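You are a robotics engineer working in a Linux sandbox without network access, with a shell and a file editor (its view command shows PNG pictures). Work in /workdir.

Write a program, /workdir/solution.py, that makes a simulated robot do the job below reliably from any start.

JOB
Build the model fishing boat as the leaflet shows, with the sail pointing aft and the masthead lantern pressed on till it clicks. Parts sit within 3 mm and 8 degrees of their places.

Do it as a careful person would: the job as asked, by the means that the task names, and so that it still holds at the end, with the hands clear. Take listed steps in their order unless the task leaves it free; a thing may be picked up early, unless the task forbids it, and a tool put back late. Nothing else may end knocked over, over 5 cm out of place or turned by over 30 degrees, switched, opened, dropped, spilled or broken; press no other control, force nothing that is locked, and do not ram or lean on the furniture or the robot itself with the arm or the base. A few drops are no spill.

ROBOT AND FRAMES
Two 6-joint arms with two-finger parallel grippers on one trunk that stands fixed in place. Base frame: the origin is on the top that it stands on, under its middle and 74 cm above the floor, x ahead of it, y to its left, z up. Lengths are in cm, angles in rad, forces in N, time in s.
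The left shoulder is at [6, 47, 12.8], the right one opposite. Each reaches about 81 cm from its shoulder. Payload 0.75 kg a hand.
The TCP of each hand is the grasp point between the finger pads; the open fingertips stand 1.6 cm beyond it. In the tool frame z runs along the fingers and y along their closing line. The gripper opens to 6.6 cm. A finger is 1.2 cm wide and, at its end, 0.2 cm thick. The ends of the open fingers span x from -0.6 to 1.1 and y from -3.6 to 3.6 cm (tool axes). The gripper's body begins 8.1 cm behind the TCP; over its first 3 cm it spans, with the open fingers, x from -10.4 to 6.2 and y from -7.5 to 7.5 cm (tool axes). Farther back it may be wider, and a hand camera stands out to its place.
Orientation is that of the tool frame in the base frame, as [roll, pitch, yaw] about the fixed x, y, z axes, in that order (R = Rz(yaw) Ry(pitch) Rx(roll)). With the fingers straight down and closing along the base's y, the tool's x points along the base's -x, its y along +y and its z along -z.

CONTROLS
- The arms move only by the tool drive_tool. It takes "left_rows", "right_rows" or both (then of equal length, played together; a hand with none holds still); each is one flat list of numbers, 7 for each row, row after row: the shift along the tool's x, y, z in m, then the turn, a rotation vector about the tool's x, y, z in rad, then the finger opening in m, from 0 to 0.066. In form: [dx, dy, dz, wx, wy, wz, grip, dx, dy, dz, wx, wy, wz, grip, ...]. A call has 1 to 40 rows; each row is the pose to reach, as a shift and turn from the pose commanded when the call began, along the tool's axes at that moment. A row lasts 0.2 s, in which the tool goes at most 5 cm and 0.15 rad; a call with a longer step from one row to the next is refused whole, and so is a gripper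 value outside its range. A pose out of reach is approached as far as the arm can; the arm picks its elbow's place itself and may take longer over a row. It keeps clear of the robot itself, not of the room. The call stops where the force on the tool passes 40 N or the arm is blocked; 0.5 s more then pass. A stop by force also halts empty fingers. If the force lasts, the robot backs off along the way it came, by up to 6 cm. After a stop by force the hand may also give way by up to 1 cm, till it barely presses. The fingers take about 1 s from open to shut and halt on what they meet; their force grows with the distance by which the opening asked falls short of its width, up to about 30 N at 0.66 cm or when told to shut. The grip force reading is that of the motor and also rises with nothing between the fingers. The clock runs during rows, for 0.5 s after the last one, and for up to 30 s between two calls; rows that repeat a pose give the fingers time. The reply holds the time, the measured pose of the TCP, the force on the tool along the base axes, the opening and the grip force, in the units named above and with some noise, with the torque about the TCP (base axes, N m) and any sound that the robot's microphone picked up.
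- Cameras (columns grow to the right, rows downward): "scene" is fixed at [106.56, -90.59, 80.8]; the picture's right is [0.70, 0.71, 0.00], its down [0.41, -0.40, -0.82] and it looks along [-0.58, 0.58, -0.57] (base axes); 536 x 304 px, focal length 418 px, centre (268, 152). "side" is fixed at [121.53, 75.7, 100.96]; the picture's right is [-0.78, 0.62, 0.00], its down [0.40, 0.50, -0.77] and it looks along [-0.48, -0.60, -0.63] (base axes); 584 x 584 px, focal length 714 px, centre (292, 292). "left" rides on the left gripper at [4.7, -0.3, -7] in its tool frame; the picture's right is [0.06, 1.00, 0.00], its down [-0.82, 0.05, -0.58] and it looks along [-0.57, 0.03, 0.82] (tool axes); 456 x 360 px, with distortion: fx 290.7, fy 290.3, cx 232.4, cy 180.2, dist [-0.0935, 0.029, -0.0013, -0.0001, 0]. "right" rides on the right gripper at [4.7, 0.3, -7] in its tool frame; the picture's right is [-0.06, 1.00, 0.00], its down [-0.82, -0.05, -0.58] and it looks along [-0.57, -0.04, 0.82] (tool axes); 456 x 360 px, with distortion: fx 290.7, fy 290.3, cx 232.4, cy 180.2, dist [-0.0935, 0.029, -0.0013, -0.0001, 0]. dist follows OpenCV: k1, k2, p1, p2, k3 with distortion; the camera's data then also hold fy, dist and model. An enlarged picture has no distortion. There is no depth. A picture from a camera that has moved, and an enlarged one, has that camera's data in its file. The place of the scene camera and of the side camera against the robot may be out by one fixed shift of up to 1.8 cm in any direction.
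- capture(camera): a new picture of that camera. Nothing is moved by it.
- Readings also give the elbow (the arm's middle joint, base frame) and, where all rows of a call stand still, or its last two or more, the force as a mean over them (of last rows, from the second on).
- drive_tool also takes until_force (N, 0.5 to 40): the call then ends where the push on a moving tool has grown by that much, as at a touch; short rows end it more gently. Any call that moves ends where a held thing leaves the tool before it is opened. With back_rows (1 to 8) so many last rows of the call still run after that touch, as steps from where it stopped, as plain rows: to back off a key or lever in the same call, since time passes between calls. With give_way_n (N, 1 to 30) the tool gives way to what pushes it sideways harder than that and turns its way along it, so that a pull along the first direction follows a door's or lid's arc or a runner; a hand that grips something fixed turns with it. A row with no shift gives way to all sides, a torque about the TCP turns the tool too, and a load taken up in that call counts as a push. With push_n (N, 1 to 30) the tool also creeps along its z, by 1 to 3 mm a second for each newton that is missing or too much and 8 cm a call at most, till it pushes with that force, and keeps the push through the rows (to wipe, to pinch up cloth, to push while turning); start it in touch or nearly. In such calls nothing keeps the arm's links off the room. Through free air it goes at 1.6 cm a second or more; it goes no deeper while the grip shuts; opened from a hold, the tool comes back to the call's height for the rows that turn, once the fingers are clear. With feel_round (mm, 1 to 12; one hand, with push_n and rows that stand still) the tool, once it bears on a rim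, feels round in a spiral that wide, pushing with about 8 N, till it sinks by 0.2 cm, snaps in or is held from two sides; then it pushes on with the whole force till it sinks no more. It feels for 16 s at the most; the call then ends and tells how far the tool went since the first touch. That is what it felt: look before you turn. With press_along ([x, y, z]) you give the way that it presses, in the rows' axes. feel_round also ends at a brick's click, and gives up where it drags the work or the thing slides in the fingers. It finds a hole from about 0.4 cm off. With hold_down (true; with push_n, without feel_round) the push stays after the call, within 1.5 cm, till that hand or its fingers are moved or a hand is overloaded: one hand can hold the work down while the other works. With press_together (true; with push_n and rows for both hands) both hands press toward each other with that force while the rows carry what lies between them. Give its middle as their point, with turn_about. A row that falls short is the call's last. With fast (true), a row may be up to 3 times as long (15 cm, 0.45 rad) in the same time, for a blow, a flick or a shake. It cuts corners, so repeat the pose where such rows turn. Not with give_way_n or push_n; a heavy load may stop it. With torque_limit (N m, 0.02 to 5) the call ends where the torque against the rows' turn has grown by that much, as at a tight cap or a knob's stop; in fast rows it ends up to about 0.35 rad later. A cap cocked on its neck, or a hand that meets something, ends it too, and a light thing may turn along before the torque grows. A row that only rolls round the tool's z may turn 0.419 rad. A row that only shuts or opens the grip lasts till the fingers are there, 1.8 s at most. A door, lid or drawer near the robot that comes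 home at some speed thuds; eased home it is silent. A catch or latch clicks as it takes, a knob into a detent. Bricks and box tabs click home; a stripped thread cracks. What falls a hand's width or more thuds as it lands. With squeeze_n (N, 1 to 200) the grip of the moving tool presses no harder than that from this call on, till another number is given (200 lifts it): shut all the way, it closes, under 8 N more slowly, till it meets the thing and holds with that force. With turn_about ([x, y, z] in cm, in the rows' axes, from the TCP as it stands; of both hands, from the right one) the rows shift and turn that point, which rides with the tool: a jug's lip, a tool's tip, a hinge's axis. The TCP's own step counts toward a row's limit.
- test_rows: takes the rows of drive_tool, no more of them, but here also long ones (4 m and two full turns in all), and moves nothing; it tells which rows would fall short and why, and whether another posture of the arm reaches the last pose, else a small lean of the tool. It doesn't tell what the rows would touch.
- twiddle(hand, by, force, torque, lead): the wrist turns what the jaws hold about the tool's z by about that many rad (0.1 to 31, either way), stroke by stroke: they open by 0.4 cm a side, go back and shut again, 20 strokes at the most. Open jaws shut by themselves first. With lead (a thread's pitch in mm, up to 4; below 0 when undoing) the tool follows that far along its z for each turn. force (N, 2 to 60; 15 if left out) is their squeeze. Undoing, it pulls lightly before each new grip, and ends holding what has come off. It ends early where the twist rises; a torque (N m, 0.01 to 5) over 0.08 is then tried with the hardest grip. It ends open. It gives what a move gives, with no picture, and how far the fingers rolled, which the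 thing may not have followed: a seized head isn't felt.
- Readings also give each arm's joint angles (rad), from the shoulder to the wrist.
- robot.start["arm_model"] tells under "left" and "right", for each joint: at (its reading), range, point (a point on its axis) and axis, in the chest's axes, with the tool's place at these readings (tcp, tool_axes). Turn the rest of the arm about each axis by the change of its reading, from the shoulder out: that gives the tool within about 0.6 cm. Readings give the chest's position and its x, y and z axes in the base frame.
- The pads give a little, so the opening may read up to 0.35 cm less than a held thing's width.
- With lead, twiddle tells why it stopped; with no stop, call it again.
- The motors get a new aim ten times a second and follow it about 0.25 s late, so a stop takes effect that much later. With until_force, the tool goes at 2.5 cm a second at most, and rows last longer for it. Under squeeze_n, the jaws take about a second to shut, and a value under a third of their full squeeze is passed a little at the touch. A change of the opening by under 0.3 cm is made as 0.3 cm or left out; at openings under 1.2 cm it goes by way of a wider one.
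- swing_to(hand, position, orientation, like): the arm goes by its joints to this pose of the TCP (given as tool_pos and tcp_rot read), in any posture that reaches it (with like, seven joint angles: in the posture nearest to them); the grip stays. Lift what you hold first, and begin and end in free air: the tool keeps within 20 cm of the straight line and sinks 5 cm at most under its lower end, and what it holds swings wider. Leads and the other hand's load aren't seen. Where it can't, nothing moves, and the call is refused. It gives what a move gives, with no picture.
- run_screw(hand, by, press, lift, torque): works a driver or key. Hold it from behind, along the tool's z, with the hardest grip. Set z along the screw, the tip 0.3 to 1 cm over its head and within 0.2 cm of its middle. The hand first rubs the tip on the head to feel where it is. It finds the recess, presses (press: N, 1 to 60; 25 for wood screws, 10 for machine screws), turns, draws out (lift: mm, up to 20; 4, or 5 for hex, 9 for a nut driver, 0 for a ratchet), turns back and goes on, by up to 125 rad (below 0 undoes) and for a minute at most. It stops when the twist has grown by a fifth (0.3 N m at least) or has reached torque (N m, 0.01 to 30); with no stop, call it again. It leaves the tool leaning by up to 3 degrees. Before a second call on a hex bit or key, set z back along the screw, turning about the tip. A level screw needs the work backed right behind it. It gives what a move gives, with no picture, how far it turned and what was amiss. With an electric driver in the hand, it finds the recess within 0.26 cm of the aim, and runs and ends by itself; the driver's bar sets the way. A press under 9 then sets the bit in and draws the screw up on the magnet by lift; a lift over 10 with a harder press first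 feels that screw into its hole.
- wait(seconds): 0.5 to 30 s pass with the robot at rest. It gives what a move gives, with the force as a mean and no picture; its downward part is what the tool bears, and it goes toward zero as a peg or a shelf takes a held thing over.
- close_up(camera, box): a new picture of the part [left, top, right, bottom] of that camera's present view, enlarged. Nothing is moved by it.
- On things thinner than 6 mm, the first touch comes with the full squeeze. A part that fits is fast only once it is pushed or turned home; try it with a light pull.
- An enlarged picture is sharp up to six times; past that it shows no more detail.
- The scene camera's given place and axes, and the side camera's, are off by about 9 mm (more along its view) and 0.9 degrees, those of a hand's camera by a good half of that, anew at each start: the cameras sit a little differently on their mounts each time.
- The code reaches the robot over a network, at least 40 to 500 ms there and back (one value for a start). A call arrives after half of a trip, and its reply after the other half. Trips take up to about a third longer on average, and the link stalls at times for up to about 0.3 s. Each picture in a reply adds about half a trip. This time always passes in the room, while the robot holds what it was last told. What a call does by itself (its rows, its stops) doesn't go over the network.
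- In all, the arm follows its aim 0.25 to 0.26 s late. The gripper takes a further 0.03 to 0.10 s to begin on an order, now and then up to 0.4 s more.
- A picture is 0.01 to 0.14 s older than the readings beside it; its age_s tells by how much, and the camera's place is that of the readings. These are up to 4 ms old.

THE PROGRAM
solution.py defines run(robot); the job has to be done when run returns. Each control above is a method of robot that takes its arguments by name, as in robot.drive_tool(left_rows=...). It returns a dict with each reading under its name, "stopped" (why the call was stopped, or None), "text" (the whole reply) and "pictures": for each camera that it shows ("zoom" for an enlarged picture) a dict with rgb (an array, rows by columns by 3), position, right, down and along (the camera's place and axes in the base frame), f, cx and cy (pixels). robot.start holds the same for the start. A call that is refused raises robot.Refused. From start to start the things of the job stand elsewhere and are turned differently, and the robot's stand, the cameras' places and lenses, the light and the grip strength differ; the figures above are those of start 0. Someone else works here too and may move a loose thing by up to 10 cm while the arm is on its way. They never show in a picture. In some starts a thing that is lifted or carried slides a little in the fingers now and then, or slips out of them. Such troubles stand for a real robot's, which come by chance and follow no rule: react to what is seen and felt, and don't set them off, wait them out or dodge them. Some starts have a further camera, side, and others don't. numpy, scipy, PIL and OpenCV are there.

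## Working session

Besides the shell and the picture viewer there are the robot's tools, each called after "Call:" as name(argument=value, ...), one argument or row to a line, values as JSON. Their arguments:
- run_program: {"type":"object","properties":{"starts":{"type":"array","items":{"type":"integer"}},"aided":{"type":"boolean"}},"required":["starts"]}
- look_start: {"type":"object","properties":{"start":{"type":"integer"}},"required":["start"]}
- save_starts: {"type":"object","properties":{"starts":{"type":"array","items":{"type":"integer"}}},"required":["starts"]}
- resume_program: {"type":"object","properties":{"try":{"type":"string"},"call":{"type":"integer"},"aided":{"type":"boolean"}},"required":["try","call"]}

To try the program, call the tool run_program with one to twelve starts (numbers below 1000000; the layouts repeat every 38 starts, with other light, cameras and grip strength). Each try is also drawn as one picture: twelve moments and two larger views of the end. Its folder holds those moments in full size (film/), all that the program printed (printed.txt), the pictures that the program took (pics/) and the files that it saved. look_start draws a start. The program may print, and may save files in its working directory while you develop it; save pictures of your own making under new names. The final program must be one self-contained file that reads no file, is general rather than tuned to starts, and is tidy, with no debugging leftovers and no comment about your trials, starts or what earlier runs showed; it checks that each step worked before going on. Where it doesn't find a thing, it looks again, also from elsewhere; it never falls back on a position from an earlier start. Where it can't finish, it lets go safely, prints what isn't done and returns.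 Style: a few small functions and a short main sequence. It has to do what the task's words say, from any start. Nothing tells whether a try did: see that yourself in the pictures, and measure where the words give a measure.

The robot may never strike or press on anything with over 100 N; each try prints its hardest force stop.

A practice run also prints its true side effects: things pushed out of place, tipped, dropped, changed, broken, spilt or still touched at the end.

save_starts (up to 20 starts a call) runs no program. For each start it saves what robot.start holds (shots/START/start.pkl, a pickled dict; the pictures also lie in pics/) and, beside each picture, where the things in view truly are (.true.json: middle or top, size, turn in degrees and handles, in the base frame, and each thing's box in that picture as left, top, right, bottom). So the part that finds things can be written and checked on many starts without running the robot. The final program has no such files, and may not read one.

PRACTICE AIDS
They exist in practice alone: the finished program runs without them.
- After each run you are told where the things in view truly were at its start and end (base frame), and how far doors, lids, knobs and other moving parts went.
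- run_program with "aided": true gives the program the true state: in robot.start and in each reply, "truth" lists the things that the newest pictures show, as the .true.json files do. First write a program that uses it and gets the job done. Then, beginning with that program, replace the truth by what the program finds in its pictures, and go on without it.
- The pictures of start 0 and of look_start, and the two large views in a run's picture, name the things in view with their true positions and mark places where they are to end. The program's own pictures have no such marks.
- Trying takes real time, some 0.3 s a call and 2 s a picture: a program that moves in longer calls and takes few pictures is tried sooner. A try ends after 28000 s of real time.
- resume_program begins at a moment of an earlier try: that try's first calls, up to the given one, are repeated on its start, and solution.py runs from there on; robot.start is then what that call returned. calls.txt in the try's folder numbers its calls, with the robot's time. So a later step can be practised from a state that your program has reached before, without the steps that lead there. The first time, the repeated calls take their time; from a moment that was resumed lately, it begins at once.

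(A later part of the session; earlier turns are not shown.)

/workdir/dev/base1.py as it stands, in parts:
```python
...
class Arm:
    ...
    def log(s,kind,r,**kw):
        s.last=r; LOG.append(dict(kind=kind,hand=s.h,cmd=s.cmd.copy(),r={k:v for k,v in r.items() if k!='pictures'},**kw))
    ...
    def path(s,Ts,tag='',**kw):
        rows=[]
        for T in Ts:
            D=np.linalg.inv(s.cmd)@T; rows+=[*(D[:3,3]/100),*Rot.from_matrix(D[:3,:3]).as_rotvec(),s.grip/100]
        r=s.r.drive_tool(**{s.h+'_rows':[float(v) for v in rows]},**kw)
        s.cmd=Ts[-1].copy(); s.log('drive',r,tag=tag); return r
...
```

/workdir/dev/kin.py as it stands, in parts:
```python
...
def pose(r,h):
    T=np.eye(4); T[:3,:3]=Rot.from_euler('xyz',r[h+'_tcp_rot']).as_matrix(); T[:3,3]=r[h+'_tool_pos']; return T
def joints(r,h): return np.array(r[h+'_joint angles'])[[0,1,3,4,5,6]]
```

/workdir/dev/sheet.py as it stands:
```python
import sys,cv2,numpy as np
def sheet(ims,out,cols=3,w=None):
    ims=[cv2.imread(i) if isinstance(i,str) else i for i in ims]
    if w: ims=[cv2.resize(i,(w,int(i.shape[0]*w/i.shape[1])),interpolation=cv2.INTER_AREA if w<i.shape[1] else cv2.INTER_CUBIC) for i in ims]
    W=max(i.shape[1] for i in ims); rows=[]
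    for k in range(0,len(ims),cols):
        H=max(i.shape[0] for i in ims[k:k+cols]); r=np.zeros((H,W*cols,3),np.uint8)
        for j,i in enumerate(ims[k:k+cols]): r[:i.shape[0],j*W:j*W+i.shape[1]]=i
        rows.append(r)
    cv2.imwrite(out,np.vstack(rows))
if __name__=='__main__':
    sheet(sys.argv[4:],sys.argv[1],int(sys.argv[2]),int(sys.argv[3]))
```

View /workdir/tmp/a.png

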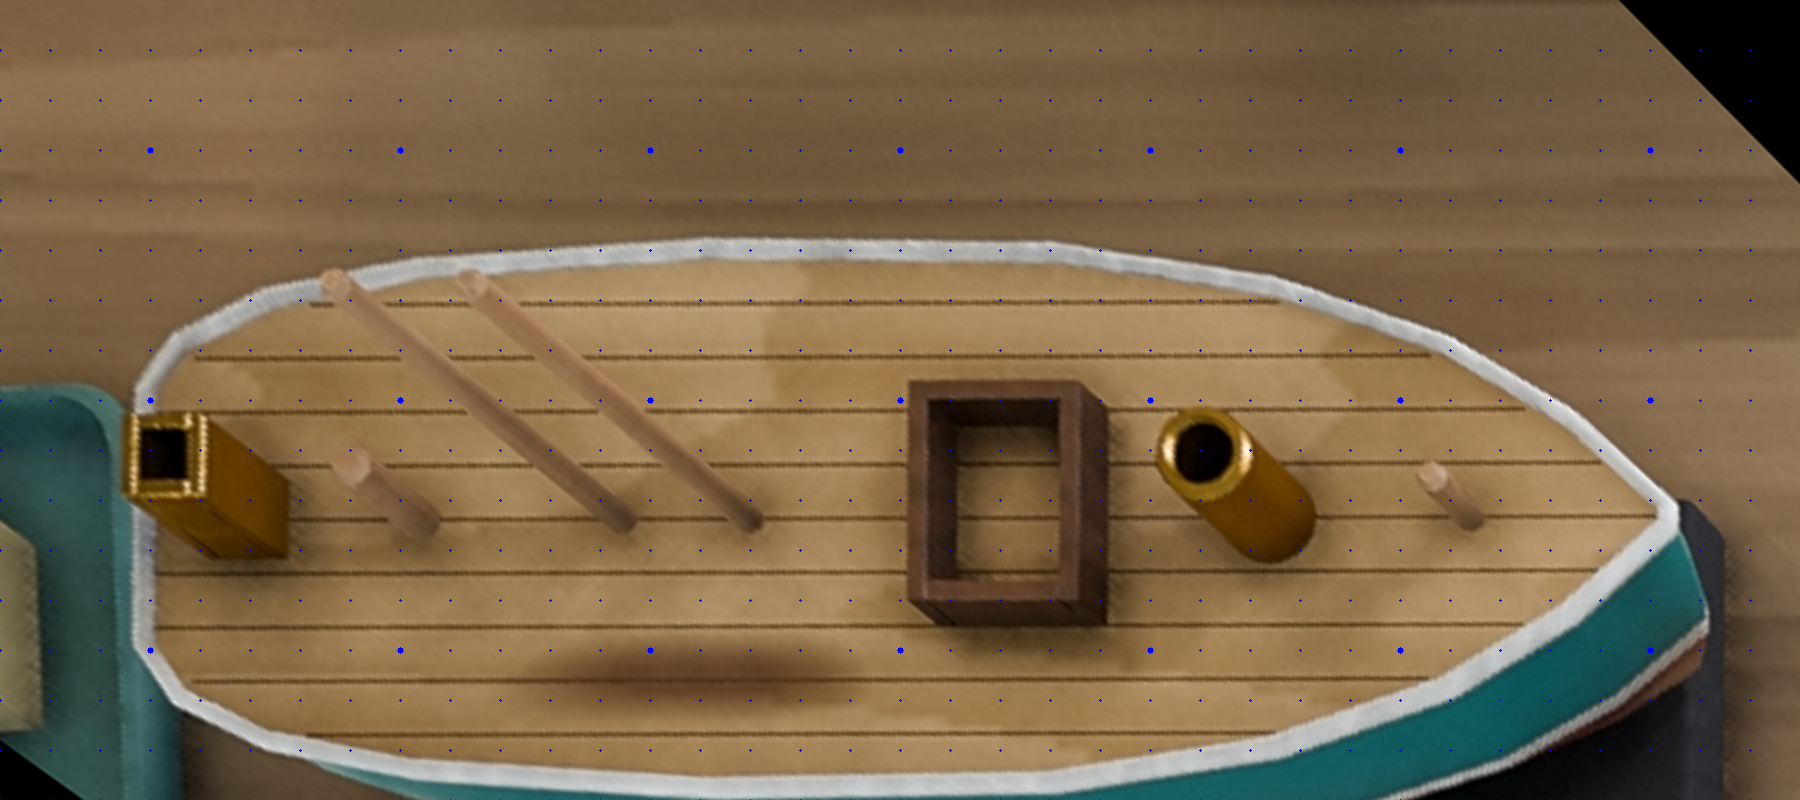

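```bash
cd /workdir; mkdir -p src; cat > src/a_head.py <<'E'
"""Builds the model fishing boat.

Every part is found by fitting a solid model of it to the edges in camera pictures. The same fit,
over several cameras at once, measures a held part against its seat while the arm lines it up.
Lengths are in cm; poses are 4 x 4 matrices in the base frame unless stated otherwise.
"""
import itertools

import cv2
import numpy as np
from scipy.ndimage import gaussian_filter1d
from scipy.spatial.transform import Rotation

inv, norm = np.linalg.inv, np.linalg.norm


# ---------------------------------------------------------------- poses

def pose(shift=(0, 0, 0), turn=(0, 0, 0)):
    T = np.eye(4)
    T[:3, :3] = cv2.Rodrigues(np.array(turn, float))[0]
    T[:3, 3] = shift
    return T


def at(x=0.0, y=0.0, z=0.0, yaw=0.0):
    return pose((x, y, z), (0, 0, np.radians(yaw)))


def turn_of(T):
    return Rotation.from_matrix(T[:3, :3]).as_rotvec()


def yaw_of(T):
    return np.degrees(np.arctan2(T[1, 0], T[0, 0]))


def tilt_of(T):
    return np.degrees(np.arccos(np.clip(T[2, 2], -1, 1)))


def apply(T, points):
    return np.asarray(points, float) @ T[:3, :3].T + T[:3, 3]


def unit(v):
    return v / (norm(v, axis=-1, keepdims=True) + 1e-12)

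E
cat > src/b_shape.py <<'E'

# ---------------------------------------------------------------- solid models

SIDES = 24


def loft(lower, upper, colour, outlined=True):
    """A convex solid between two rings of corners that run anticlockwise."""
    return [(np.array(lower, float), np.array(upper, float), colour, outlined)]


def ring(outline, z):
    return [(x, y, z) for x, y in outline]


def block(length, width, z0, z1, colour, x=0.0, y=0.0, outlined=True):
    corners = [(x + i * length / 2, y + j * width / 2) for i, j in ((1, 1), (-1, 1), (-1, -1), (1, -1))]
    return loft(ring(corners, z0), ring(corners, z1), colour, outlined)


def lathe(profile, colour, x=0.0, y=0.0):
    """A turned solid from its (radius, height) profile."""
    angles = np.arange(SIDES) * 2 * np.pi / SIDES
    rings = [ring(zip(x + r * np.cos(angles), y + r * np.sin(angles)), z) for r, z in profile]
    return [solid for pair in zip(rings, rings[1:]) for solid in loft(*pair, colour)]


def rod(radius, z0, z1, colour, x=0.0, y=0.0, bevel=0.0):
    top = [(radius, z1 - bevel), (radius - bevel, z1)] if bevel else [(radius, z1)]
    return lathe([(radius, z0)] + top, colour, x, y)


def moved(solids, T):
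    return [(apply(T, lower), apply(T, upper), *rest) for lower, upper, *rest in solids]


class Shape:
    """Convex solids and thin dark lines, prepared for ray casting and for tracing their edges."""

    def __init__(self, solids, lines=()):
        self.planes = np.tile([0.0, 0, 0, 1], (len(solids), SIDES + 2, 1))
        self.colours = np.array([solid[2] for solid in solids], float)
        corners = [np.vstack(solid[:2]) for solid in solids]
        self.corners = np.vstack(corners)
        self.centres = np.array([c.mean(0) for c in corners])
        self.radii = np.array([norm(c - c.mean(0), axis=1).max() for c in corners])
        edges = [(a, b, (0, 0, 1), (0, 0, 1), (1, 1, 0)) for a, b in lines]
        for k, (lower, upper, _, outlined) in enumerate(solids):
            next_lower, next_upper = np.roll(lower, -1, 0), np.roll(upper, -1, 0)
            sides = unit(np.cross(next_upper - lower, upper - next_lower))
            caps = -unit(np.cross(lower, next_lower).sum(0)), unit(np.cross(upper, next_upper).sum(0))
            normals = np.vstack([sides, *caps])
            self.planes[k, :len(normals)] = np.c_[normals, (corners[k] @ normals.T).max(0)]
            for i in range(len(sides) if outlined else 0):
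                for a, b, other in ((lower[i], next_lower[i], caps[0]), (upper[i], next_upper[i], caps[1]),
                                    (lower[i], upper[i], sides[i - 1])):
                    edges.append((a, b, sides[i], other, (sides[i] @ other < 0.8, 0, 0)))
        self.starts, self.ends, self.faces_a, self.faces_b, flags = np.array(edges, float).reshape(-1, 5, 3).swapaxes(0, 1)
        self.sharp, self.is_line = flags[:, 0] > 0, flags[:, 1] > 0

    def cast(self, origin, rays):
        """Distance, colour and surface normal where each ray first meets the shape."""
        towards = self.centres - origin
        ray, solid = np.nonzero((towards ** 2).sum(1) - (rays @ towards.T) ** 2 < self.radii ** 2)
        planes = self.planes[solid]
        slope = (planes[:, :, :3] @ rays[ray][:, :, None])[:, :, 0] + 1e-12
        reach = (self.planes[:, :, 3] - self.planes[:, :, :3] @ origin)[solid] / slope
        entries = np.where(slope < 0, reach, -np.inf)
        entry = entries.max(1)
        hits = np.flatnonzero((entry > 0) & (entry < np.where(slope > 0, reach, np.inf).min(1)))
        hits = hits[np.argsort(-entry[hits])]
        found = np.tile([1e3, -1, -1, -1, 0, 0, 0], (len(rays), 1))
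        found[ray[hits]] = np.c_[entry[hits], self.colours[solid[hits]], planes[hits, entries[hits].argmax(1), :3]]
        return found


class Node:
    """A body or camera: its pose on its parent and how far (cm, rad; own axes) a fit may move it."""

    def __init__(self, local, shape=None, parent=None, slack=None):
        self.local, self.shape, self.parent, self.slack = local, shape, parent, slack

    @property
    def pose(self):
        return self.parent.pose @ self.local if self.parent else self.local

    def chain(self):
        return [self] + (self.parent.chain() if self.parent else [])

E
cat > src/d_fit.py <<'E'

# ---------------------------------------------------------------- fitting models to pictures

def camera_pose(picture):
    T = pose(picture["position"])
    T[:3, :3] = Rotation.from_matrix(np.array([picture[k] for k in ("right", "down", "along")]).T).as_matrix()
    return T


class View:
    """A picture and the camera node that took it."""

    def __init__(self, picture, camera):
        self.camera = camera
        self.rgb = picture["rgb"].astype(np.float32)
        self.size = np.array(self.rgb.shape[1::-1])
        self.focal = np.array([picture["f"], picture.get("fy", picture["f"])])
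        self.centre = np.array([picture["cx"], picture["cy"]]) - 0.5
        self.lens = np.array(picture.get("dist", np.zeros(5)))

    def project(self, points):
        p = apply(inv(self.camera.pose), points)
        x, y = p[..., 0] / np.maximum(p[..., 2], 0.3), p[..., 1] / np.maximum(p[..., 2], 0.3)
        k1, k2, p1, p2, k3 = self.lens
        r2 = np.minimum(x * x + y * y, 1.5)
        radial = 1 + r2 * (k1 + r2 * (k2 + r2 * k3))
        bent = (x * radial + 2 * p1 * x * y + p2 * (r2 + 2 * x * x), y * radial + p1 * (r2 + 2 * y * y) + 2 * p2 * x * y)
        return np.stack(bent, -1) * self.focal + self.centre

    def shows(self, pixels, border=3):
        return ((pixels > border) & (pixels < self.size - 1 - border)).all(-1)

    def colours(self, pixels):
        return cv2.remap(self.rgb, pixels.astype(np.float32), None, cv2.INTER_LINEAR, borderMode=cv2.BORDER_REPLICATE)


def cast(bodies, origin, targets):
    """Distance, colour and normal of what is seen from origin in the direction of each target."""
    rays = unit(targets - origin)
    seen = [b.shape.cast(apply(inv(b.pose), origin), rays @ b.pose[:3, :3]) for b in bodies]
    return np.array(seen)[np.argmin([s[:, 0] for s in seen], 0), np.arange(len(rays))]


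class Outline:
    """Points along the edges of one body that a view should show, given all bodies around."""

    def __init__(self, view, body, bodies, count=500):
        self.view, self.body = view, body
        shape, T, eye = body.shape, body.pose, view.camera.pose[:3, 3]
        to_eye = apply(inv(T), eye) - shape.starts
        front_a, front_b = (to_eye * shape.faces_a).sum(1) > 0, (to_eye * shape.faces_b).sum(1) > 0
        edges = np.flatnonzero((front_a != front_b) | (front_a & shape.sharp))
        spans = shape.ends - shape.starts
        steps = np.linspace(0, 1, 9)
        pixels = view.project(apply(T, shape.starts[edges, None] + steps[:, None] * spans[edges, None]))
        lengths = norm(np.diff(np.clip(pixels, 0, view.size), axis=1), axis=2)
        lengths *= view.shows(pixels[:, 1:]) | view.shows(pixels[:, :-1])
        marks = np.arange(0.5, lengths.sum(), max(2.0, lengths.sum() / count))
        place = np.interp(marks, np.r_[0, np.cumsum(lengths + 1e-9)], np.arange(lengths.size + 1) / 8)
        edge, share = edges[place.astype(int)], place % 1
        points, along = shape.starts[edge] + share[:, None] * spans[edge], unit(spans[edge])
        world = apply(T, points)
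        distance = norm(world - eye, axis=1)
        across = unit(np.cross(world - eye, along @ T[:3, :3].T)) * (distance / view.focal[0])[:, None]
        on, plus, minus = np.split(cast(bodies, eye, np.vstack([world, world + 0.3 * across, world - 0.3 * across])), 3)
        contrast = norm(plus[:, 1:4] - minus[:, 1:4], axis=1) > 1
        step = abs(plus[:, 0] - minus[:, 0]) > 0.3 + 4 * norm(across, axis=1)
        crease = (plus[:, 4:] * minus[:, 4:]).sum(1) < 0.4
        keep = ((on[:, 0] > distance - 0.05) & (contrast | step | crease | shape.is_line[edge])
                & view.shows(view.project(world)))
        self.points, self.along, self.is_line = points[keep], along[keep], shape.is_line[edge[keep]]
        self.plus, self.minus, self.edge, self.share = plus[keep, 1:4], minus[keep, 1:4], edge[keep], share[keep]
        self.contrast = contrast[keep]
        self.support = np.zeros(len(self.points))

    def pixels(self):
        """Where the points fall in the picture, and the edge normals there."""
        T = self.body.pose
        pixels = self.view.project(apply(T, self.points))
        tangent = unit(self.view.project(apply(T, self.points + 0.01 * self.along)) - pixels)
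        return pixels, tangent[:, ::-1] * (-1, 1)

    def motion(self, nodes):
        """Pixel motion of each point for a small shift and turn of each node."""
        C, world = self.view.camera.pose, apply(self.body.pose, self.points)
        p = apply(inv(C), world)
        gain = (C[:3, :2].T - (p[:, :2] / p[:, 2:])[:, :, None] * C[:3, 2]) * (self.view.focal[0] / p[:, 2])[:, None, None]
        result = np.zeros((len(p), 2, len(nodes), 6))
        for k, node in enumerate(nodes):
            sign = (node in self.body.chain()) - (node in self.view.camera.chain())
            if sign:
                T = node.pose
                result[:, :, k, :3] = sign * gain @ T[:3, :3]
                result[:, :, k, 3:] = sign * np.cross((world - T[:3, 3])[:, None], gain) @ T[:3, :3]
        return result.reshape(len(p), 2, 6 * len(nodes))

    def match(self, spread):
        """Offset along each normal to the likeliest picture edge, the trust in it, and the normals."""
        pixels, normals = self.pixels()
        offsets = np.arange(-np.ceil(3 * spread) - 3, np.ceil(3 * spread) + 3.1, 0.5)
        line = pixels[:, None] + offsets[:, None] * normals[:, None]
        profile = sum(self.view.colours(line + k * normals[:, None, ::-1] * (1, -1)) for k in (-1, 0, 1)) / 3
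        level = gaussian_filter1d(profile.mean(2), 4, axis=1, mode="nearest") + 40
        slope = gaussian_filter1d(profile, 1.5, axis=1, order=1, mode="nearest")
        dip = gaussian_filter1d(profile.mean(2), 2.2, axis=1, order=2, mode="nearest")
        strength = np.where(self.is_line[:, None], 6 * dip, norm(slope, axis=2)) / level
        left, mid, right = strength[:, :-2], strength[:, 1:-1], strength[:, 2:]
        where = offsets[1:-1] + 0.25 * np.clip((right - left) / np.maximum(2 * mid - left - right, 1e-9), -1, 1)
        clear = np.clip((mid - 0.006) / 0.03, 0, 1) * ((mid > left) & (mid >= right))
        odds = clear * np.sqrt(np.maximum(mid, 0) / mid.max(1, keepdims=True).clip(1e-6)) * np.exp(-0.5 * (where / spread) ** 2)
        best = np.arange(len(pixels)), odds.argmax(1)
        self.support = odds[best] / (odds.sum(1) + 0.15)
        return where[best], self.support, normals


def fit(outlines, nodes, spreads=(4, 3, 2, 2, 1.4, 1, 1, 0.8, 0.8), priors=None):
    """Moves the nodes until the outlines lie on the pictures' edges; returns their covariance."""
    priors = priors or [n.local for n in nodes]
    stiffness = np.concatenate([1 / np.maximum(n.slack, 1e-5) ** 2 for n in nodes])
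    for spread in spreads:
        drift = [inv(n.local) @ prior for n, prior in zip(nodes, priors)]
        normal = np.diag(stiffness)
        pull = stiffness * np.concatenate([np.r_[d[:3, 3], turn_of(d)] for d in drift])
        for outline in outlines:
            if len(outline.points):
                offset, trust, normals = outline.match(spread)
                rows = (normals[:, None] @ outline.motion(nodes))[:, 0]
                weighted = rows.T * trust / spread ** 2
                normal += weighted @ rows
                pull += weighted @ offset
        for node, step in zip(nodes, np.linalg.solve(normal, pull).reshape(-1, 6)):
            node.local = node.local @ pose(step[:3], step[3:])
    return inv(normal)

E
cat > dev/pmodels.py <<'E'
WOOD,DECK,WHITE,CREAM=(170,120,80),(175,135,80),(190,185,178),(185,160,105)
RED,GREEN,YELLOW,BLUE,ORANGE=(150,30,22),(20,115,50),(170,115,10),(25,60,110),(200,85,25)
TEAL,BRASS,BROWN,DARK,GRIP=(65,115,105),(125,85,15),(70,45,35),(22,22,24),(30,28,28)
P=dict(dz=6.2,rh=.3,rw=.3,rb=-.1,pl=1.1,sq_x=-13.6,sq_w=1.7,sq_h=2.0,sq_i=1.05,fp_x=-10.1,fp_r=.4,fp_h=1.6,d1=-5.97,d2=-3.36,d_r=.3,d_top=12.3,
 h_x=2.2,h_l=3.5,h_w=4.5,h_t=.4,h_h=.7,m_x=7.2,m_r=.93,m_h=2.0,m_i=.6,m_b=.08,c_x=11.3,c_r=.27,c_h=1.1,bev=.08,st_l=25,st_w=8.5,st_h=1.0,st_x=0.)
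for i,(x,y) in enumerate([(-15.6,2.55),(-15,3.6),(-13.3,4.5),(-10.1,5.1),(-4.2,5.5),(2.9,5.45),(7.4,4.8),(11.05,3.5),(13.5,2.1),(15.7,0.15)]): P[f'ox{i}']=x; P[f'oy{i}']=y
P.update(cab_l=6.,cab_w=5.,cab_h=2.4,cab_x1=-1.3,cab_x2=1.3,cab_r=.35,cab_px=1.8,cab_pz=1.3,cab_pr=.5,cab_pt=.05,
 wh_l=4.6,wh_w=4.,wh_h=2.8,wh_x1=-1.3,wh_x2=1.3,wh_r=.35,wh_sx=1.35,wh_sw=1.05,wh_z0=1.2,wh_z1=2.35,wh_ex=.9,wh_ew=1.4,
 rf_l=6.6,rf_w=5.4,rf_h=1.3,rf_bx=-1.5,rf_br=.5,rf_bh=2.3,rf_lx=2.1,rf_ly=1.8,rf_lr=.25,rf_lh=2.2,
 fu_r=1.2,fu_h=5.2,fu_b0=4.1,fu_b1=5.05,fu_i=.95,fu_br=1.21,
 la_r=.7,la_b=.3,la_s=1.45,la_t=.42,la_h=1.8,la_br=.71,
 bu_r=1.5,bu_s=.22,bu_t=1.2,bu_h=1.0,bu_i=.6,bu_j=.85,
 fm_r=.55,fm_s=8.5,fm_t=.3,fm_h=12.,fm_tb=.1,
 ho_r=1.45,ho_h=1.8,ho_i=.7,hs_w=2.8,hs_h=1.8,
 sa_r=.55,sa_h=11.,sa_f=1.0,sa_fh=2.,sa_t=.3,sa_x0=-5.2,sa_z0=3.5,sa_x1=-2.5,sa_z1=8.5,sa_z2=10.,sa_z3=3.5,sa_b=.1,
 ha_l=3.6,ha_w=4.6,ha_z=.6,ha_h=1.7,ha_pl=2.5,ha_pw=3.5,ha_sx=.9,ha_sw=.4,ha_sh=1.8,ha_sl=4.65,
 ca_r=1.2,ca_a=1.35,ca_w=.85,ca_b=1.65,ca_c=1.95,ca_d=2.25,ca_t=1.15,ca_h=2.6,ca_u=1.05,
 ba_r=1.3,ba_h=1.4,ba_0=.5,ba_1=.9,ba_i=.38,ba_b=.08,
 ml_r=.8,ml_0=.55,ml_1=1.2,ml_s=1.45,ml_t=.25,ml_h=2.1,
 tr_l=20.,tr_w=26.,tr_h=1.2,tr_c=1.5,
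 fi_x0=-.6,fi_x1=.6,fi_t=.2,fi_z=1.6,fi_X0=-1.8,fi_X1=1.8,fi_T=2.6,fi_y=0.,fi_Y=0.)
def inset(o,w):
    o=np.array(o); d=unit(np.roll(o,-1,0)-o); n=d[:,::-1]*(-1,1); m=np.roll(n,1,0)
    return o+w*(n+m)/(1+(n*m).sum(1))[:,None]
def wall(solids,yaw,dist):
    return moved(solids,at(yaw=yaw)@at(y=-dist)@pose(turn=(np.pi/2,0,0)))
def make(name,P,width=6.6):
    class p: pass
    p=p(); p.__dict__=P
    if name=='hull':
        half=[(P[f'ox{i}'],P[f'oy{i}']) for i in range(10)]
        o=np.array([(x,-y) for x,y in half]+half[::-1]); n=inset(o,p.rw); z=p.dz; m=inset(o,.12)
        s=loft(ring(m*(.9,.8),z-3),ring(m,z-.1),TEAL,False)+loft(ring(m,z-.1),ring(m,z),DECK,False)
        for i in range(20):
            q=[o[i-1],o[i],n[i],n[i-1]]
            if i==10: q=[o[9],o[10],(n[9]+n[10])/2]
            s+=loft(ring(q,z+p.rb),ring(q,z+p.rh),WHITE)
        s+=block(p.st_l,p.st_w,0,p.st_h,DARK,p.st_x)+loft(ring(m*(.75,.3),1.5),ring(m*(.9,.8),z-3),BROWN,False)
        s+=block(p.sq_w,p.sq_w,z,z+p.sq_h,BRASS,p.sq_x)+block(p.sq_i,p.sq_i,z,z+p.sq_h+.004,DARK,p.sq_x)
        s+=rod(p.fp_r,z,z+p.fp_h,WOOD,p.fp_x,bevel=p.bev)+rod(p.c_r,z,z+p.c_h,WOOD,p.c_x,bevel=p.bev)
        for x in(p.d1,p.d2): s+=rod(p.d_r,z,p.d_top,WOOD,x,bevel=p.bev)
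        for k in(-1,1): s+=block(p.h_t,p.h_w,z,z+p.h_h,BROWN,p.h_x+k*(p.h_l-p.h_t)/2)+block(p.h_l,p.h_t,z,z+p.h_h,BROWN,p.h_x,k*(p.h_w-p.h_t)/2)
        s+=rod(p.m_r,z,z+p.m_h,BRASS,p.m_x,bevel=p.m_b)+rod(p.m_i,z,z+p.m_h+.004,DARK,p.m_x)
        ends={0:(-15.2,15),1:(-15.2,13.7),2:(-15.2,12.2),3:(-14.4,10.3),4:(-12,7)}
        return Shape(s,[((ends[abs(k)][0],k*p.pl,z+.005),(ends[abs(k)][1],k*p.pl,z+.005)) for k in range(-4,5)])
    if name=='cabin':
        s=block(p.cab_l,p.cab_w,0,p.cab_h,WHITE)
        for x in(p.cab_x1,p.cab_x2): s+=rod(p.cab_r,-.004,p.cab_h+.004,DARK,x)
        for yaw in(0,180):
            for k in(-1,0,1): s+=wall(rod(p.cab_pr,0,p.cab_pt,DARK,k*p.cab_px,p.cab_pz),yaw,p.cab_w/2)
    if name=='wheelhouse':
        s=block(p.wh_l,p.wh_w,0,p.wh_h,CREAM)
        for x in(p.wh_x1,p.wh_x2): s+=rod(p.wh_r,-.004,p.wh_h+.004,DARK,x)
        for yaw in(0,180):
            for k in(-1,0,1): s+=wall(block(p.wh_sw,p.wh_z1-p.wh_z0,0,.03,DARK,k*p.wh_sx,(p.wh_z0+p.wh_z1)/2),yaw,p.wh_w/2)
            for k in(-1,1): s+=wall(block(p.wh_ew,p.wh_z1-p.wh_z0,0,.03,DARK,k*p.wh_ex,(p.wh_z0+p.wh_z1)/2),yaw+90,p.wh_l/2)
    if name=='roof':
        s=block(p.rf_l,p.rf_w,0,p.rf_h,RED)+rod(p.rf_br,p.rf_h,p.rf_bh,WOOD,p.rf_bx,bevel=p.bev)
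        for k in(-1,1): s+=rod(p.rf_lr,p.rf_h,p.rf_lh,WOOD,p.rf_lx,k*p.rf_ly,bevel=p.bev)
    if name=='funnel': s=rod(p.fu_r,0,p.fu_h,YELLOW)+rod(p.fu_br,p.fu_b0,p.fu_b1,DARK)+rod(p.fu_i,5,p.fu_h+.004,DARK)
    if name in('red','green'): s=rod(p.la_br,0,p.la_b,BRASS)+lathe([(p.la_r,p.la_b),(p.la_r,p.la_s),(p.la_t,p.la_h)],RED if name=='red' else GREEN)
    if name=='buoy':
        s=[]; pr=[(p.bu_j,0),(p.bu_t,0),(p.bu_r,p.bu_s),(p.bu_r,p.bu_h-p.bu_s),(p.bu_t,p.bu_h),(p.bu_j,p.bu_h),(p.bu_i,p.bu_h-p.bu_s),(p.bu_i,p.bu_s)][::-1]
        sec=[(r,0,z) for r,z in pr]
        for k in range(24): s+=loft(apply(at(yaw=15*k),sec),apply(at(yaw=15*k+15),sec),ORANGE)
    if name=='foremast': s=rod(p.fm_r,0,p.fm_s,WOOD)+rod(p.fm_t,p.fm_s,p.fm_h,WOOD,bevel=p.fm_tb)
    if name=='holder': s=rod(p.ho_r,0,p.ho_h,WOOD,bevel=.08)
    if name=='sholder': s=block(p.hs_w,p.hs_w,0,p.hs_h,WOOD)
    if name=='sail':
        o=[(-.4,p.sa_z3),(-.4,p.sa_z2),(p.sa_x1,p.sa_z1),(p.sa_x0,p.sa_z0)]
        s=block(p.sa_f,p.sa_f,0,p.sa_fh,WOOD)+rod(p.sa_r,p.sa_fh,p.sa_h,WOOD,bevel=p.sa_b)+wall(loft(ring(o,-p.sa_t/2),ring(o,p.sa_t/2),(140,55,20)),0,0)
    if name=='hatch':
        s=block(p.ha_pl,p.ha_pw,0,p.ha_z,BROWN)+block(p.ha_l,p.ha_w,p.ha_z,p.ha_h,BLUE)
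        for k in(-1,1): s+=block(p.ha_sw,p.ha_sl,p.ha_h,p.ha_sh,(15,25,50),k*p.ha_sx)
    if name=='capstan': s=lathe([(p.ca_r,0),(p.ca_r,p.ca_a),(p.ca_w,p.ca_b),(p.ca_w,p.ca_c),(p.ca_t,p.ca_d),(p.ca_u,p.ca_h)],DARK)
    if name=='barrel': s=rod(p.ba_r,0,p.ba_h,WHITE,bevel=p.ba_b)+rod(p.ba_r+.01,p.ba_0,p.ba_1,BLUE)+rod(p.ba_i,-.004,p.ba_h+.004,DARK)
    if name=='lantern': s=lathe([(p.ml_r,0),(p.ml_r,p.ml_s),(p.ml_t,p.ml_h)],BRASS)+rod(p.ml_r+.01,p.ml_0,p.ml_1,CREAM)
    if name=='tray':
        o=[(i*(p.tr_l/2-p.tr_c)+p.tr_c*np.cos(a),j*(p.tr_w/2-p.tr_c)+p.tr_c*np.sin(a)) for k,(i,j) in enumerate(((1,1),(-1,1),(-1,-1),(1,-1))) for a in np.pi/2*(k+np.linspace(0,1,5))]
        s=loft(ring(o,0),ring(o,.49),TEAL,False); n=inset(o,.4)
        for i in range(20): q=[o[i-1],o[i],n[i],n[i-1]]; s+=loft(ring(q,.5),ring(q,p.tr_h),TEAL)
    if name=='fingers':
        s=[]
        for k in(1,-1):
            w=width/2
            lo=[(p.fi_X1,k*(w+p.fi_T),-6),(p.fi_X0,k*(w+p.fi_T),-6),(p.fi_X0,k*(w+p.fi_Y),-6),(p.fi_X1,k*(w+p.fi_Y),-6)]
            hi=[(p.fi_x1,k*(w+p.fi_t),p.fi_z),(p.fi_x0,k*(w+p.fi_t),p.fi_z),(p.fi_x0,k*(w+p.fi_y),p.fi_z),(p.fi_x1,k*(w+p.fi_y),p.fi_z)]
            s+=loft(lo[::k],hi[::k],GRIP)
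    return Shape(s)
NAMES={'model boat hull':'hull','cabin block':'cabin','wheelhouse block':'wheelhouse','wheelhouse roof':'roof','boat funnel':'funnel','red side lantern':'red','green side lantern':'green','model lifebuoy':'buoy','foremast':'foremast','mizzen sail':'sail','hatch cover':'hatch','model capstan':'capstan','lookout barrel':'barrel','masthead lantern':'lantern','teal parts tray':'tray'}
def true_pose(t):
    n=NAMES[t['name']]; T=at(*t['centre'][:2],0 if n in('hull','tray') else .5,t['yaw'])
    return T@at(2.45)@pose(turn=(0,-.03,0)) if n=='sail' else T
def draw(view,outs,scale=2):
    im=cv2.resize(view.rgb[:,:,::-1].astype(np.uint8),None,fx=scale,fy=scale,interpolation=cv2.INTER_CUBIC)
    for o in outs:
        if o.view is view and len(o.points):
            for p,s in zip(o.pixels()[0],o.support):
                cv2.circle(im,tuple(np.int32(((p+.5)*scale-.5)*16)),12,(0,255,0) if s>.4 else (255,0,255),-1,cv2.LINE_AA,4)
    return im
def coarse(outs,reach,shrink=2):
    """best common pixel shift of outlines of one view"""
    v=outs[0].view; outs=[o for o in outs if len(o.points)]
    px=np.vstack([o.pixels()[0][~o.is_line] for o in outs]); nn=np.vstack([o.pixels()[1][~o.is_line] for o in outs])
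    im=cv2.GaussianBlur(cv2.resize(v.rgb,None,fx=1/shrink,fy=1/shrink,interpolation=cv2.INTER_AREA),(0,0),.7)
    gx,gy=cv2.Sobel(im,-1,1,0)/8,cv2.Sobel(im,-1,0,1)/8
    xx,yy,xy=(gx*gx).sum(2),(gy*gy).sum(2),(gx*gy).sum(2); e=xx+yy+(0.04*(im.mean(2)+40))**2
    r=int(reach/shrink); F=np.pad(np.dstack([(xx-yy)/e,2*xy/e]),((r+1,r+1),(r+1,r+1),(0,0)))
    S=0
    for (x,y),(a,b) in zip(np.int32((px+.5)/shrink)+1,nn): S=S+F[y:y+2*r+1,x:x+2*r+1]@np.float32([a*a-b*b,2*a*b])
    j,i=np.unravel_index(S.argmax(),S.shape)
    return np.array([i-r,j-r])*shrink,S.max()/len(px),px.mean(0)
def aim(view,at_px,shift):
    a=unit(np.r_[(at_px-view.centre)/view.focal,1]); b=unit(np.r_[(at_px+shift-view.centre)/view.focal,1])
    view.camera.local=view.camera.local@pose(turn=np.cross(b,a))
E
cat > dev/load.py <<'E'
import sys,pickle,json,time,os
os.environ['OMP_NUM_THREADS']=os.environ['OPENBLAS_NUM_THREADS']='1'
sys.path.insert(0,'/workdir/dev')
for f in ('src/a_head.py','src/b_shape.py','src/d_fit.py','dev/pmodels.py'): exec(compile(open('/workdir/'+f).read(),f,'exec'))
from sheet import sheet
np.set_printoptions(precision=3,suppress=True,linewidth=200)
if os.path.exists('/workdir/dev/P.json'): P.update(json.load(open('/workdir/dev/P.json')))
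E
cat > dev/t1.py <<'E'
from load import *
L=pickle.load(open('runs/006_start0/log.pkl','rb')); PP=[e for e in L if e['kind']=='pic']
hull=Node(at(49,-5,0,90),make('hull',P)); ims=[]; cams={}
for i in (1,3,48,52,56,60,64):
    e=PP[i]; cam=Node(camera_pose(e['p']),slack=[1,1,1,.06,.06,.06]); v=View(e['p'],cam); C0=cam.local
    bodies=[hull]
    if e['cam'] in('left','right'):
        r=[x for x in L[:L.index(e) if False else [id(y) for y in L].index(id(e))] if x['kind']!='pic'][-1]['r']
        T=pose(r[e['cam']+'_tool_pos'],Rotation.from_euler('xyz',r[e['cam']+'_tcp_rot']).as_rotvec())
        bodies.append(Node(inv(C0)@T,make('fingers',P),cam))
    t=time.time(); o=Outline(v,hull,bodies,1500); t1=time.time()
    s,sc,c=coarse([o],60,3); aim(v,c,s); t2=time.time()
    fit([o],[cam],(8,6,5,4,3,2)); o=Outline(v,hull,bodies,1500); fit([o],[cam])
    D=inv(C0)@cam.local; cams[i]=cam.local
    print(i,s,round(sc,2),len(o.points),o.support.mean().round(2),(cam.local-C0)[:3,3],np.degrees(turn_of(D)),np.array([t1-t,t2-t1,time.time()-t2]))
    ims.append(draw(v,[o]+[Outline(v,b,bodies) for b in bodies[1:]]))
pickle.dump(cams,open('tmp/cams.pkl','wb'))
sheet([ims[0]]+ims[2:],'tmp/a.png',3,640)
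E
python dev/t1.py
```

```text
1 [-30  24] 0.71 1122 0.68 [0.349 0.681 3.171] [-0.284  0.54   0.065] [0.079 0.017 0.297]
3 [ 9 18] 0.65 1119 0.74 [-2.159  1.508  0.775] [-0.38  -0.196 -0.424] [0.058 0.011 0.207]
48 [-15 -36] 0.55 1099 0.41 [-0.739  1.41   1.165] [-3.966 -0.439 -0.58 ] [0.037 0.008 0.253]
52 [ 6 -9] 0.53 998 0.73 [-1.045  1.148 -0.186] [ 0.538 -3.784 -4.739] [0.039 0.012 0.266]
56 [-18 -24] 0.66 965 0.45 [4.124 0.29  2.924] [4.16  3.727 0.615] [0.036 0.012 0.255]
60 [-3 -9] 0.57 1071 0.7 [-0.251  0.276  0.736] [-0.316  0.57  -4.652] [0.045 0.015 0.279]
64 [  9 -12] 0.65 1069 0.77 [0.233 0.09  0.003] [-2.132 -1.968 -2.704] [0.045 0.012 0.301]
```

View /workdir/tmp/a.png

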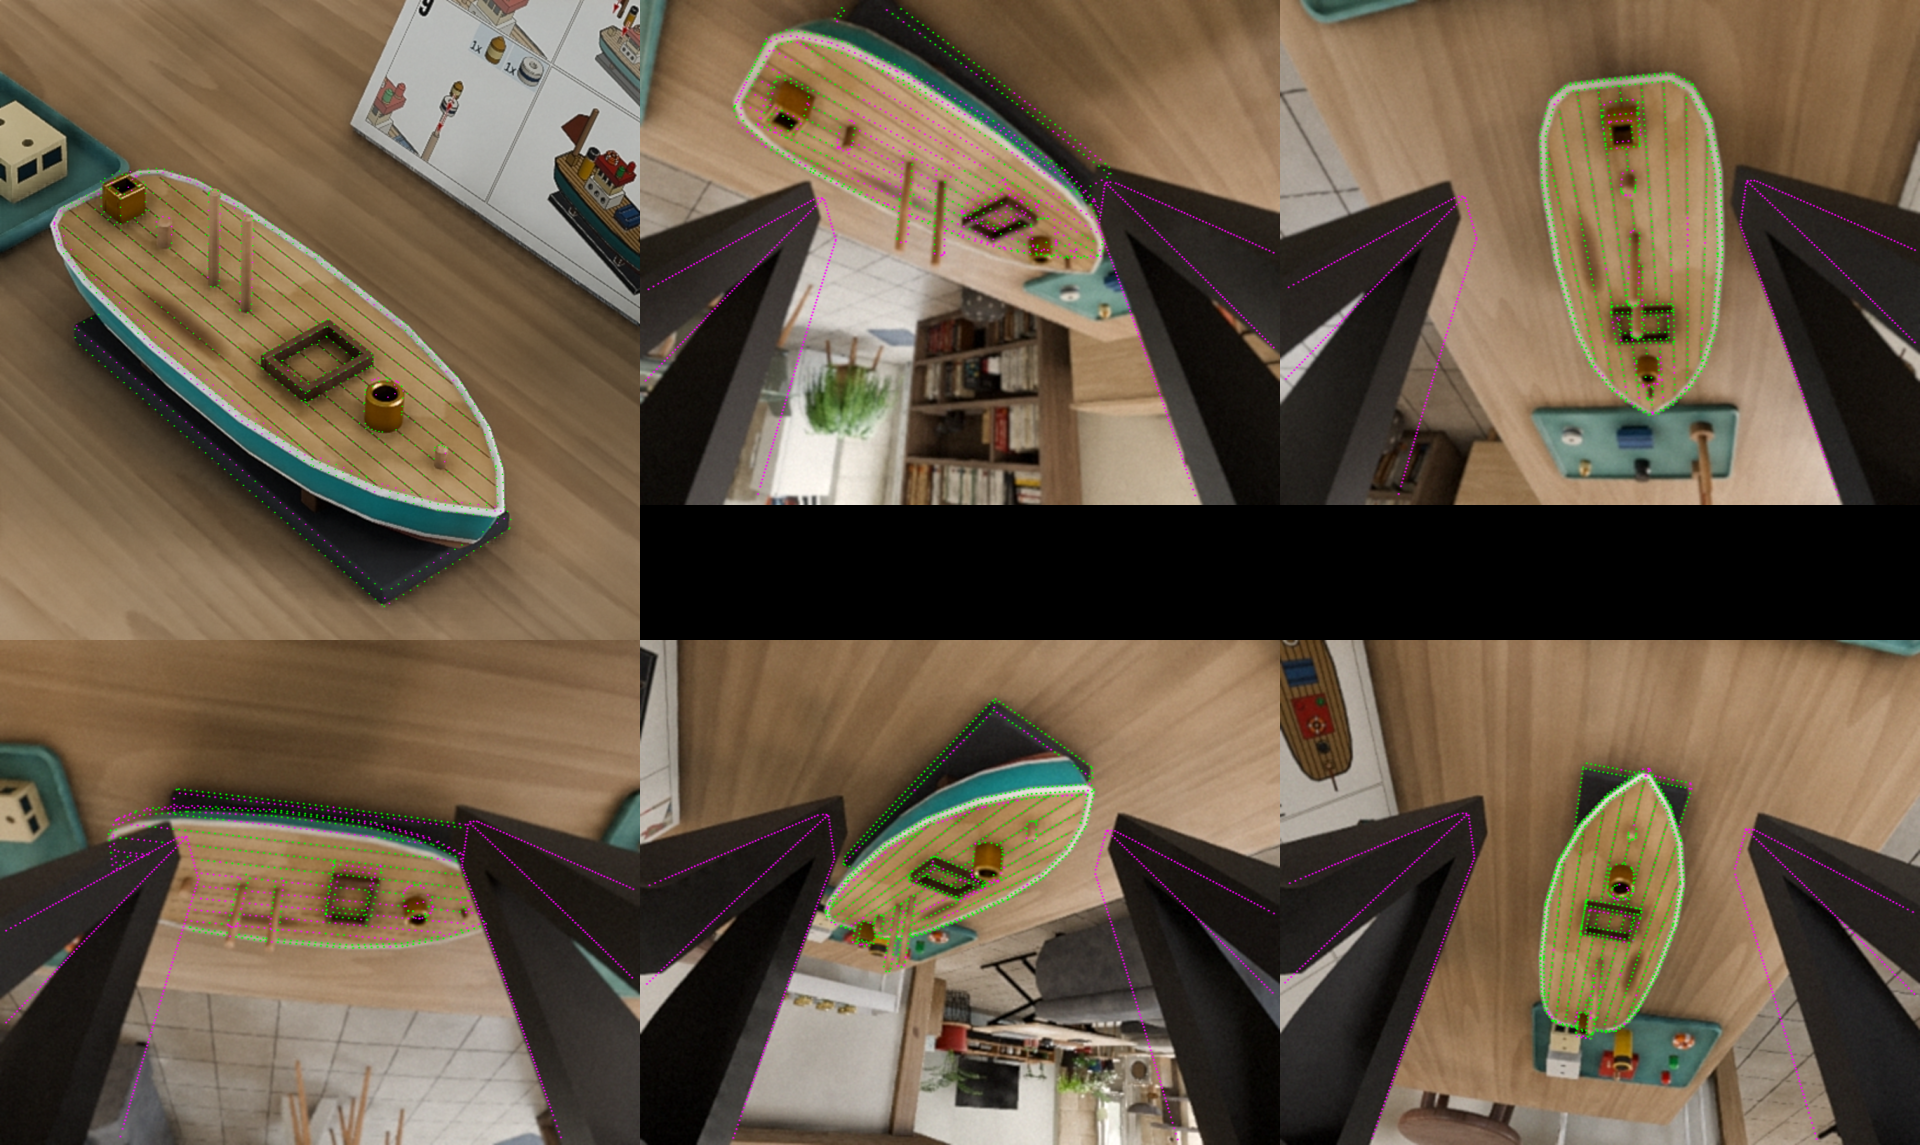

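```bash
cd /workdir; python - <<'E'
s=open('src/d_fit.py').read()
s=s.replace('''def cast(bodies, origin, targets):''','''def tone(rgb):
    """Log brightness, scaled down, and two log hue ratios: differences of these hardly depend on the light."""
    return np.log(np.asarray(rgb, np.float32) + 20) @ np.float32([[0.2, 0.7, 0.4], [0.2, -0.7, 0.4], [0.2, 0, -0.8]])


def cast(bodies, origin, targets):''')
s=s.replace('''        self.plus, self.minus, self.edge, self.share = plus[keep, 1:4], minus[keep, 1:4], edge[keep], share[keep]
        self.contrast = contrast[keep]
''','''        self.edge, self.share = edge[keep], share[keep]
        change = tone(plus[keep, 1:4]) - tone(minus[keep, 1:4])
        known = (plus[keep, 1] >= 0) & (minus[keep, 1] >= 0) & (norm(change, axis=1) > 0.2)
        self.polarity = unit(change) * known[:, None]
''')
s=s.replace('''        left, mid, right =''','''        change = unit(gaussian_filter1d(tone(profile), 2.5, axis=1, order=1, mode="nearest"))
        agreement = np.clip(0.3 + 1.5 * (change * self.polarity[:, None]).sum(2), 0, 1)
        agreement[~self.polarity.any(1)] = 1
        left, mid, right =''')
s=s.replace('''((mid > left) & (mid >= right))''','''((mid > left) & (mid >= right)) * agreement[:, 1:-1]''')
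s=s.replace('''mid.max(1, keepdims=True)''','''(mid * clear).max(1, keepdims=True)''')
s+='''
def best_shift(outlines, reach, rolls=(0,)):
    """The shift (pixels, up to reach) and roll of one view's outlines that lays them best on its edges.

    Returns the score and each outline's pixel displacements."""
    view, shrink = outlines[0].view, int(np.clip(round(reach / 16), 1, 4))
    small = cv2.GaussianBlur(cv2.resize(view.rgb, None, fx=1 / shrink, fy=1 / shrink, interpolation=cv2.INTER_AREA), (0, 0), 0.7)
    slopes = np.dstack([cv2.Sobel(tone(small), -1, *order) / 8 for order in ((1, 0), (0, 1))])
    gx, gy = [cv2.Sobel(small, -1, *order) / 8 for order in ((1, 0), (0, 1))]
    energy = (gx * gx + gy * gy).sum(2) + (0.04 * (small.mean(2) + 40)) ** 2
    features = np.dstack([slopes / np.sqrt((slopes ** 2).sum(2, keepdims=True) + 0.04 ** 2),
                          (gx * gx - gy * gy).sum(2) / energy, 2 * (gx * gy).sum(2) / energy])
    r, size = int(reach / shrink), np.array(small.shape[1::-1])
    features = np.pad(features, ((r, r), (r, r), (0, 0)))
    pixels, normals = (np.vstack(part) for part in zip(*(o.pixels() for o in outlines)))
    polarity = np.vstack([o.polarity for o in outlines])
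    steps = ~np.concatenate([o.is_line for o in outlines])
    a, b = normals.T[:, :, None]
    weights = np.hstack([a * polarity, b * polarity, 0.5 * (a * a - b * b), a * b]).astype(np.float32)
    best = -np.inf, None
    for roll in rolls:
        rolled = (pixels - pixels.mean(0)) @ at(yaw=roll)[:2, :2].T + pixels.mean(0)
        cells = np.clip((rolled + 0.5) / shrink, 0, size - 1).astype(int)
        score = np.zeros((2 * r + 1, 2 * r + 1), np.float32)
        for (x, y), weight in zip(cells[steps], weights[steps]):
            score += features[y:y + 2 * r + 1, x:x + 2 * r + 1] @ weight
        _, peak, _, cell = cv2.minMaxLoc(score / max(1, (0.5 + polarity.any(1))[steps].sum()))
        if peak > best[0]:
            best = peak, rolled + (np.array(cell) - r) * shrink - pixels
    return best


def search(outlines, nodes, reach, rolls=(0,)):
    """Moves the nodes roughly into place from a guess that is up to reach pixels out in one view."""
    outlines = [o for o in outlines if len(o.points)]
    if not outlines:
        return 0.0
    score, shifts = best_shift(outlines, reach, rolls)
    rows = np.vstack([o.motion(nodes) for o in outlines]).reshape(shifts.size, -1)
    stiffness = np.concatenate([1 / np.maximum(n.slack, 1e-5) ** 2 for n in nodes])
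    steps = np.linalg.solve(np.diag(stiffness) + rows.T @ rows * 10 / len(rows), rows.T @ shifts.ravel() * 10 / len(rows))
    for node, step in zip(nodes, steps.reshape(-1, 6)):
        node.local = node.local @ pose(step[:3], step[3:])
    return score

'''
open('src/d_fit.py','w').write(s)
E
cat > dev/t1.py <<'E'
from load import *
L=pickle.load(open('runs/006_start0/log.pkl','rb')); PP=[]
for e in L:
    if e['kind']=='pic': e['r']=last; PP.append(e)
    else: last=e['r']
B={}
for e in PP:
    for t in e['truth'] or []:
        if t['name'] in NAMES:
            n=NAMES[t['name']]; k=n+('L' if t['centre'][1]>0 else 'R') if n=='tray' else n
            if k not in B: B[k]=Node(true_pose(t),make(n,P),slack=[.04,.04,0,0,0,.006]); B[k].name=n
B['sail'].slack=[.3,.1,.02,.03,.03,.05]; B['foremast'].slack=[.05,.05,0,.01,.01,0]; B['hull'].slack=[0]*6
for n,m in(('holder','foremast'),('sholder','sail')):
    B[n]=Node(at(*B[m].local[:3,3],yaw_of(B[m].local)),make(n,P),slack=[.3,.3,0,0,0,.01]); B[n].name=n
table=Node(at(),Shape(block(80,130,-3,0,(150,115,85),30,outlined=False)))
FI={}
def fingers(e,cam):
    h=e['cam']; r=e['r']
    if h not in FI:
        T=pose(r[h+'_tool_pos'],Rotation.from_euler('xyz',r[h+'_tcp_rot']).as_rotvec())
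        f=Node(inv(camera_pose(e['p']))@T,make('fingers',P),cam,[.3,.3,.3,.01,.01,.01]); v=View(e['p'],cam); F0=f.local
        o=Outline(v,f,[f]); search([o],[f],25); fit([Outline(v,f,[f])],[f],priors=[F0]); FI[h]=f.local
    return Node(FI[h],make('fingers',P),cam)
if __name__=='__main__':
  ims=[]; cams={}
  for i in (0,2,18,26,34,41,48,52,56,60,64):
    e=PP[i]; cam=Node(camera_pose(e['p']),slack=[1,1,1,.06,.06,.06] if i>4 else [1,1,1,.01,.01,.01]); v=View(e['p'],cam); C0=cam.local
    bodies=list(B.values())+[table]+([fingers(e,cam)] if i>4 else [])
    outs=lambda:[Outline(v,b,bodies,1500 if b.name=='hull' else 300) for b in B.values()]
    t=time.time(); o=outs(); t1=time.time()
    sc=search(o,[cam],50 if i>4 else 20,(-6,-4,-2,0,2,4,6) if i>4 else (-1,0,1)); t2=time.time()
    fit(outs(),[cam],(6,5,4,3,2)); o=outs(); fit(o,[cam])
    D=cam.local@inv(C0); cams[i]=cam.local
    print(i,round(sc,2),np.concatenate([x.support for x in o]).mean().round(2),(cam.local-C0)[:3,3],np.degrees(turn_of(D)),np.array([t1-t,t2-t1,time.time()-t2]))
    ims.append(draw(v,o+[Outline(v,bodies[-1],bodies)]))
  pickle.dump(cams,open('tmp/cams.pkl','wb'))
  sheet([ims[k] for k in(2,3,4,5,6,8)],'tmp/a.png',3,640)
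E
python dev/t1.py
```

```text
0 0.56 0.7 [-0.632  1.433  0.933] [-0.181  0.327 -0.01 ] [0.246 0.195 1.619]
2 0.5 0.68 [-2.397  1.149 -0.828] [ 0.34   0.123 -0.023] [0.199 0.111 1.252]
18 0.62 0.7 [-0.583  0.301  0.175] [-5.003 -4.066  2.63 ] [0.216 0.109 0.883]
26 0.65 0.71 [-0.502  0.869 -0.365] [-2.381 -5.402  2.141] [0.105 0.084 0.769]
34 0.52 0.7 [-0.147  0.203  0.265] [-3.529  0.94   2.466] [0.207 0.099 0.917]
41 0.67 0.71 [-0.006  0.174  0.19 ] [-3.74   1.515  1.985] [0.121 0.043 0.579]
48 0.46 0.62 [-0.682  0.968  0.254] [-0.089 -5.563  2.944] [0.111 0.038 0.476]
52 0.4 0.72 [-0.956  1.086 -0.068] [-1.367 -5.494  1.253] [0.09  0.051 0.515]
56 0.55 0.67 [-0.385  0.912 -0.004] [ 1.69  -4.129  1.435] [0.09  0.03  0.568]
60 0.55 0.68 [-0.276  0.361  0.475] [-2.65   2.731  2.368] [0.132 0.046 0.562]
64 0.59 0.74 [0.053 0.154 0.183] [-2.425  2.572  0.972] [0.123 0.052 0.592]
```

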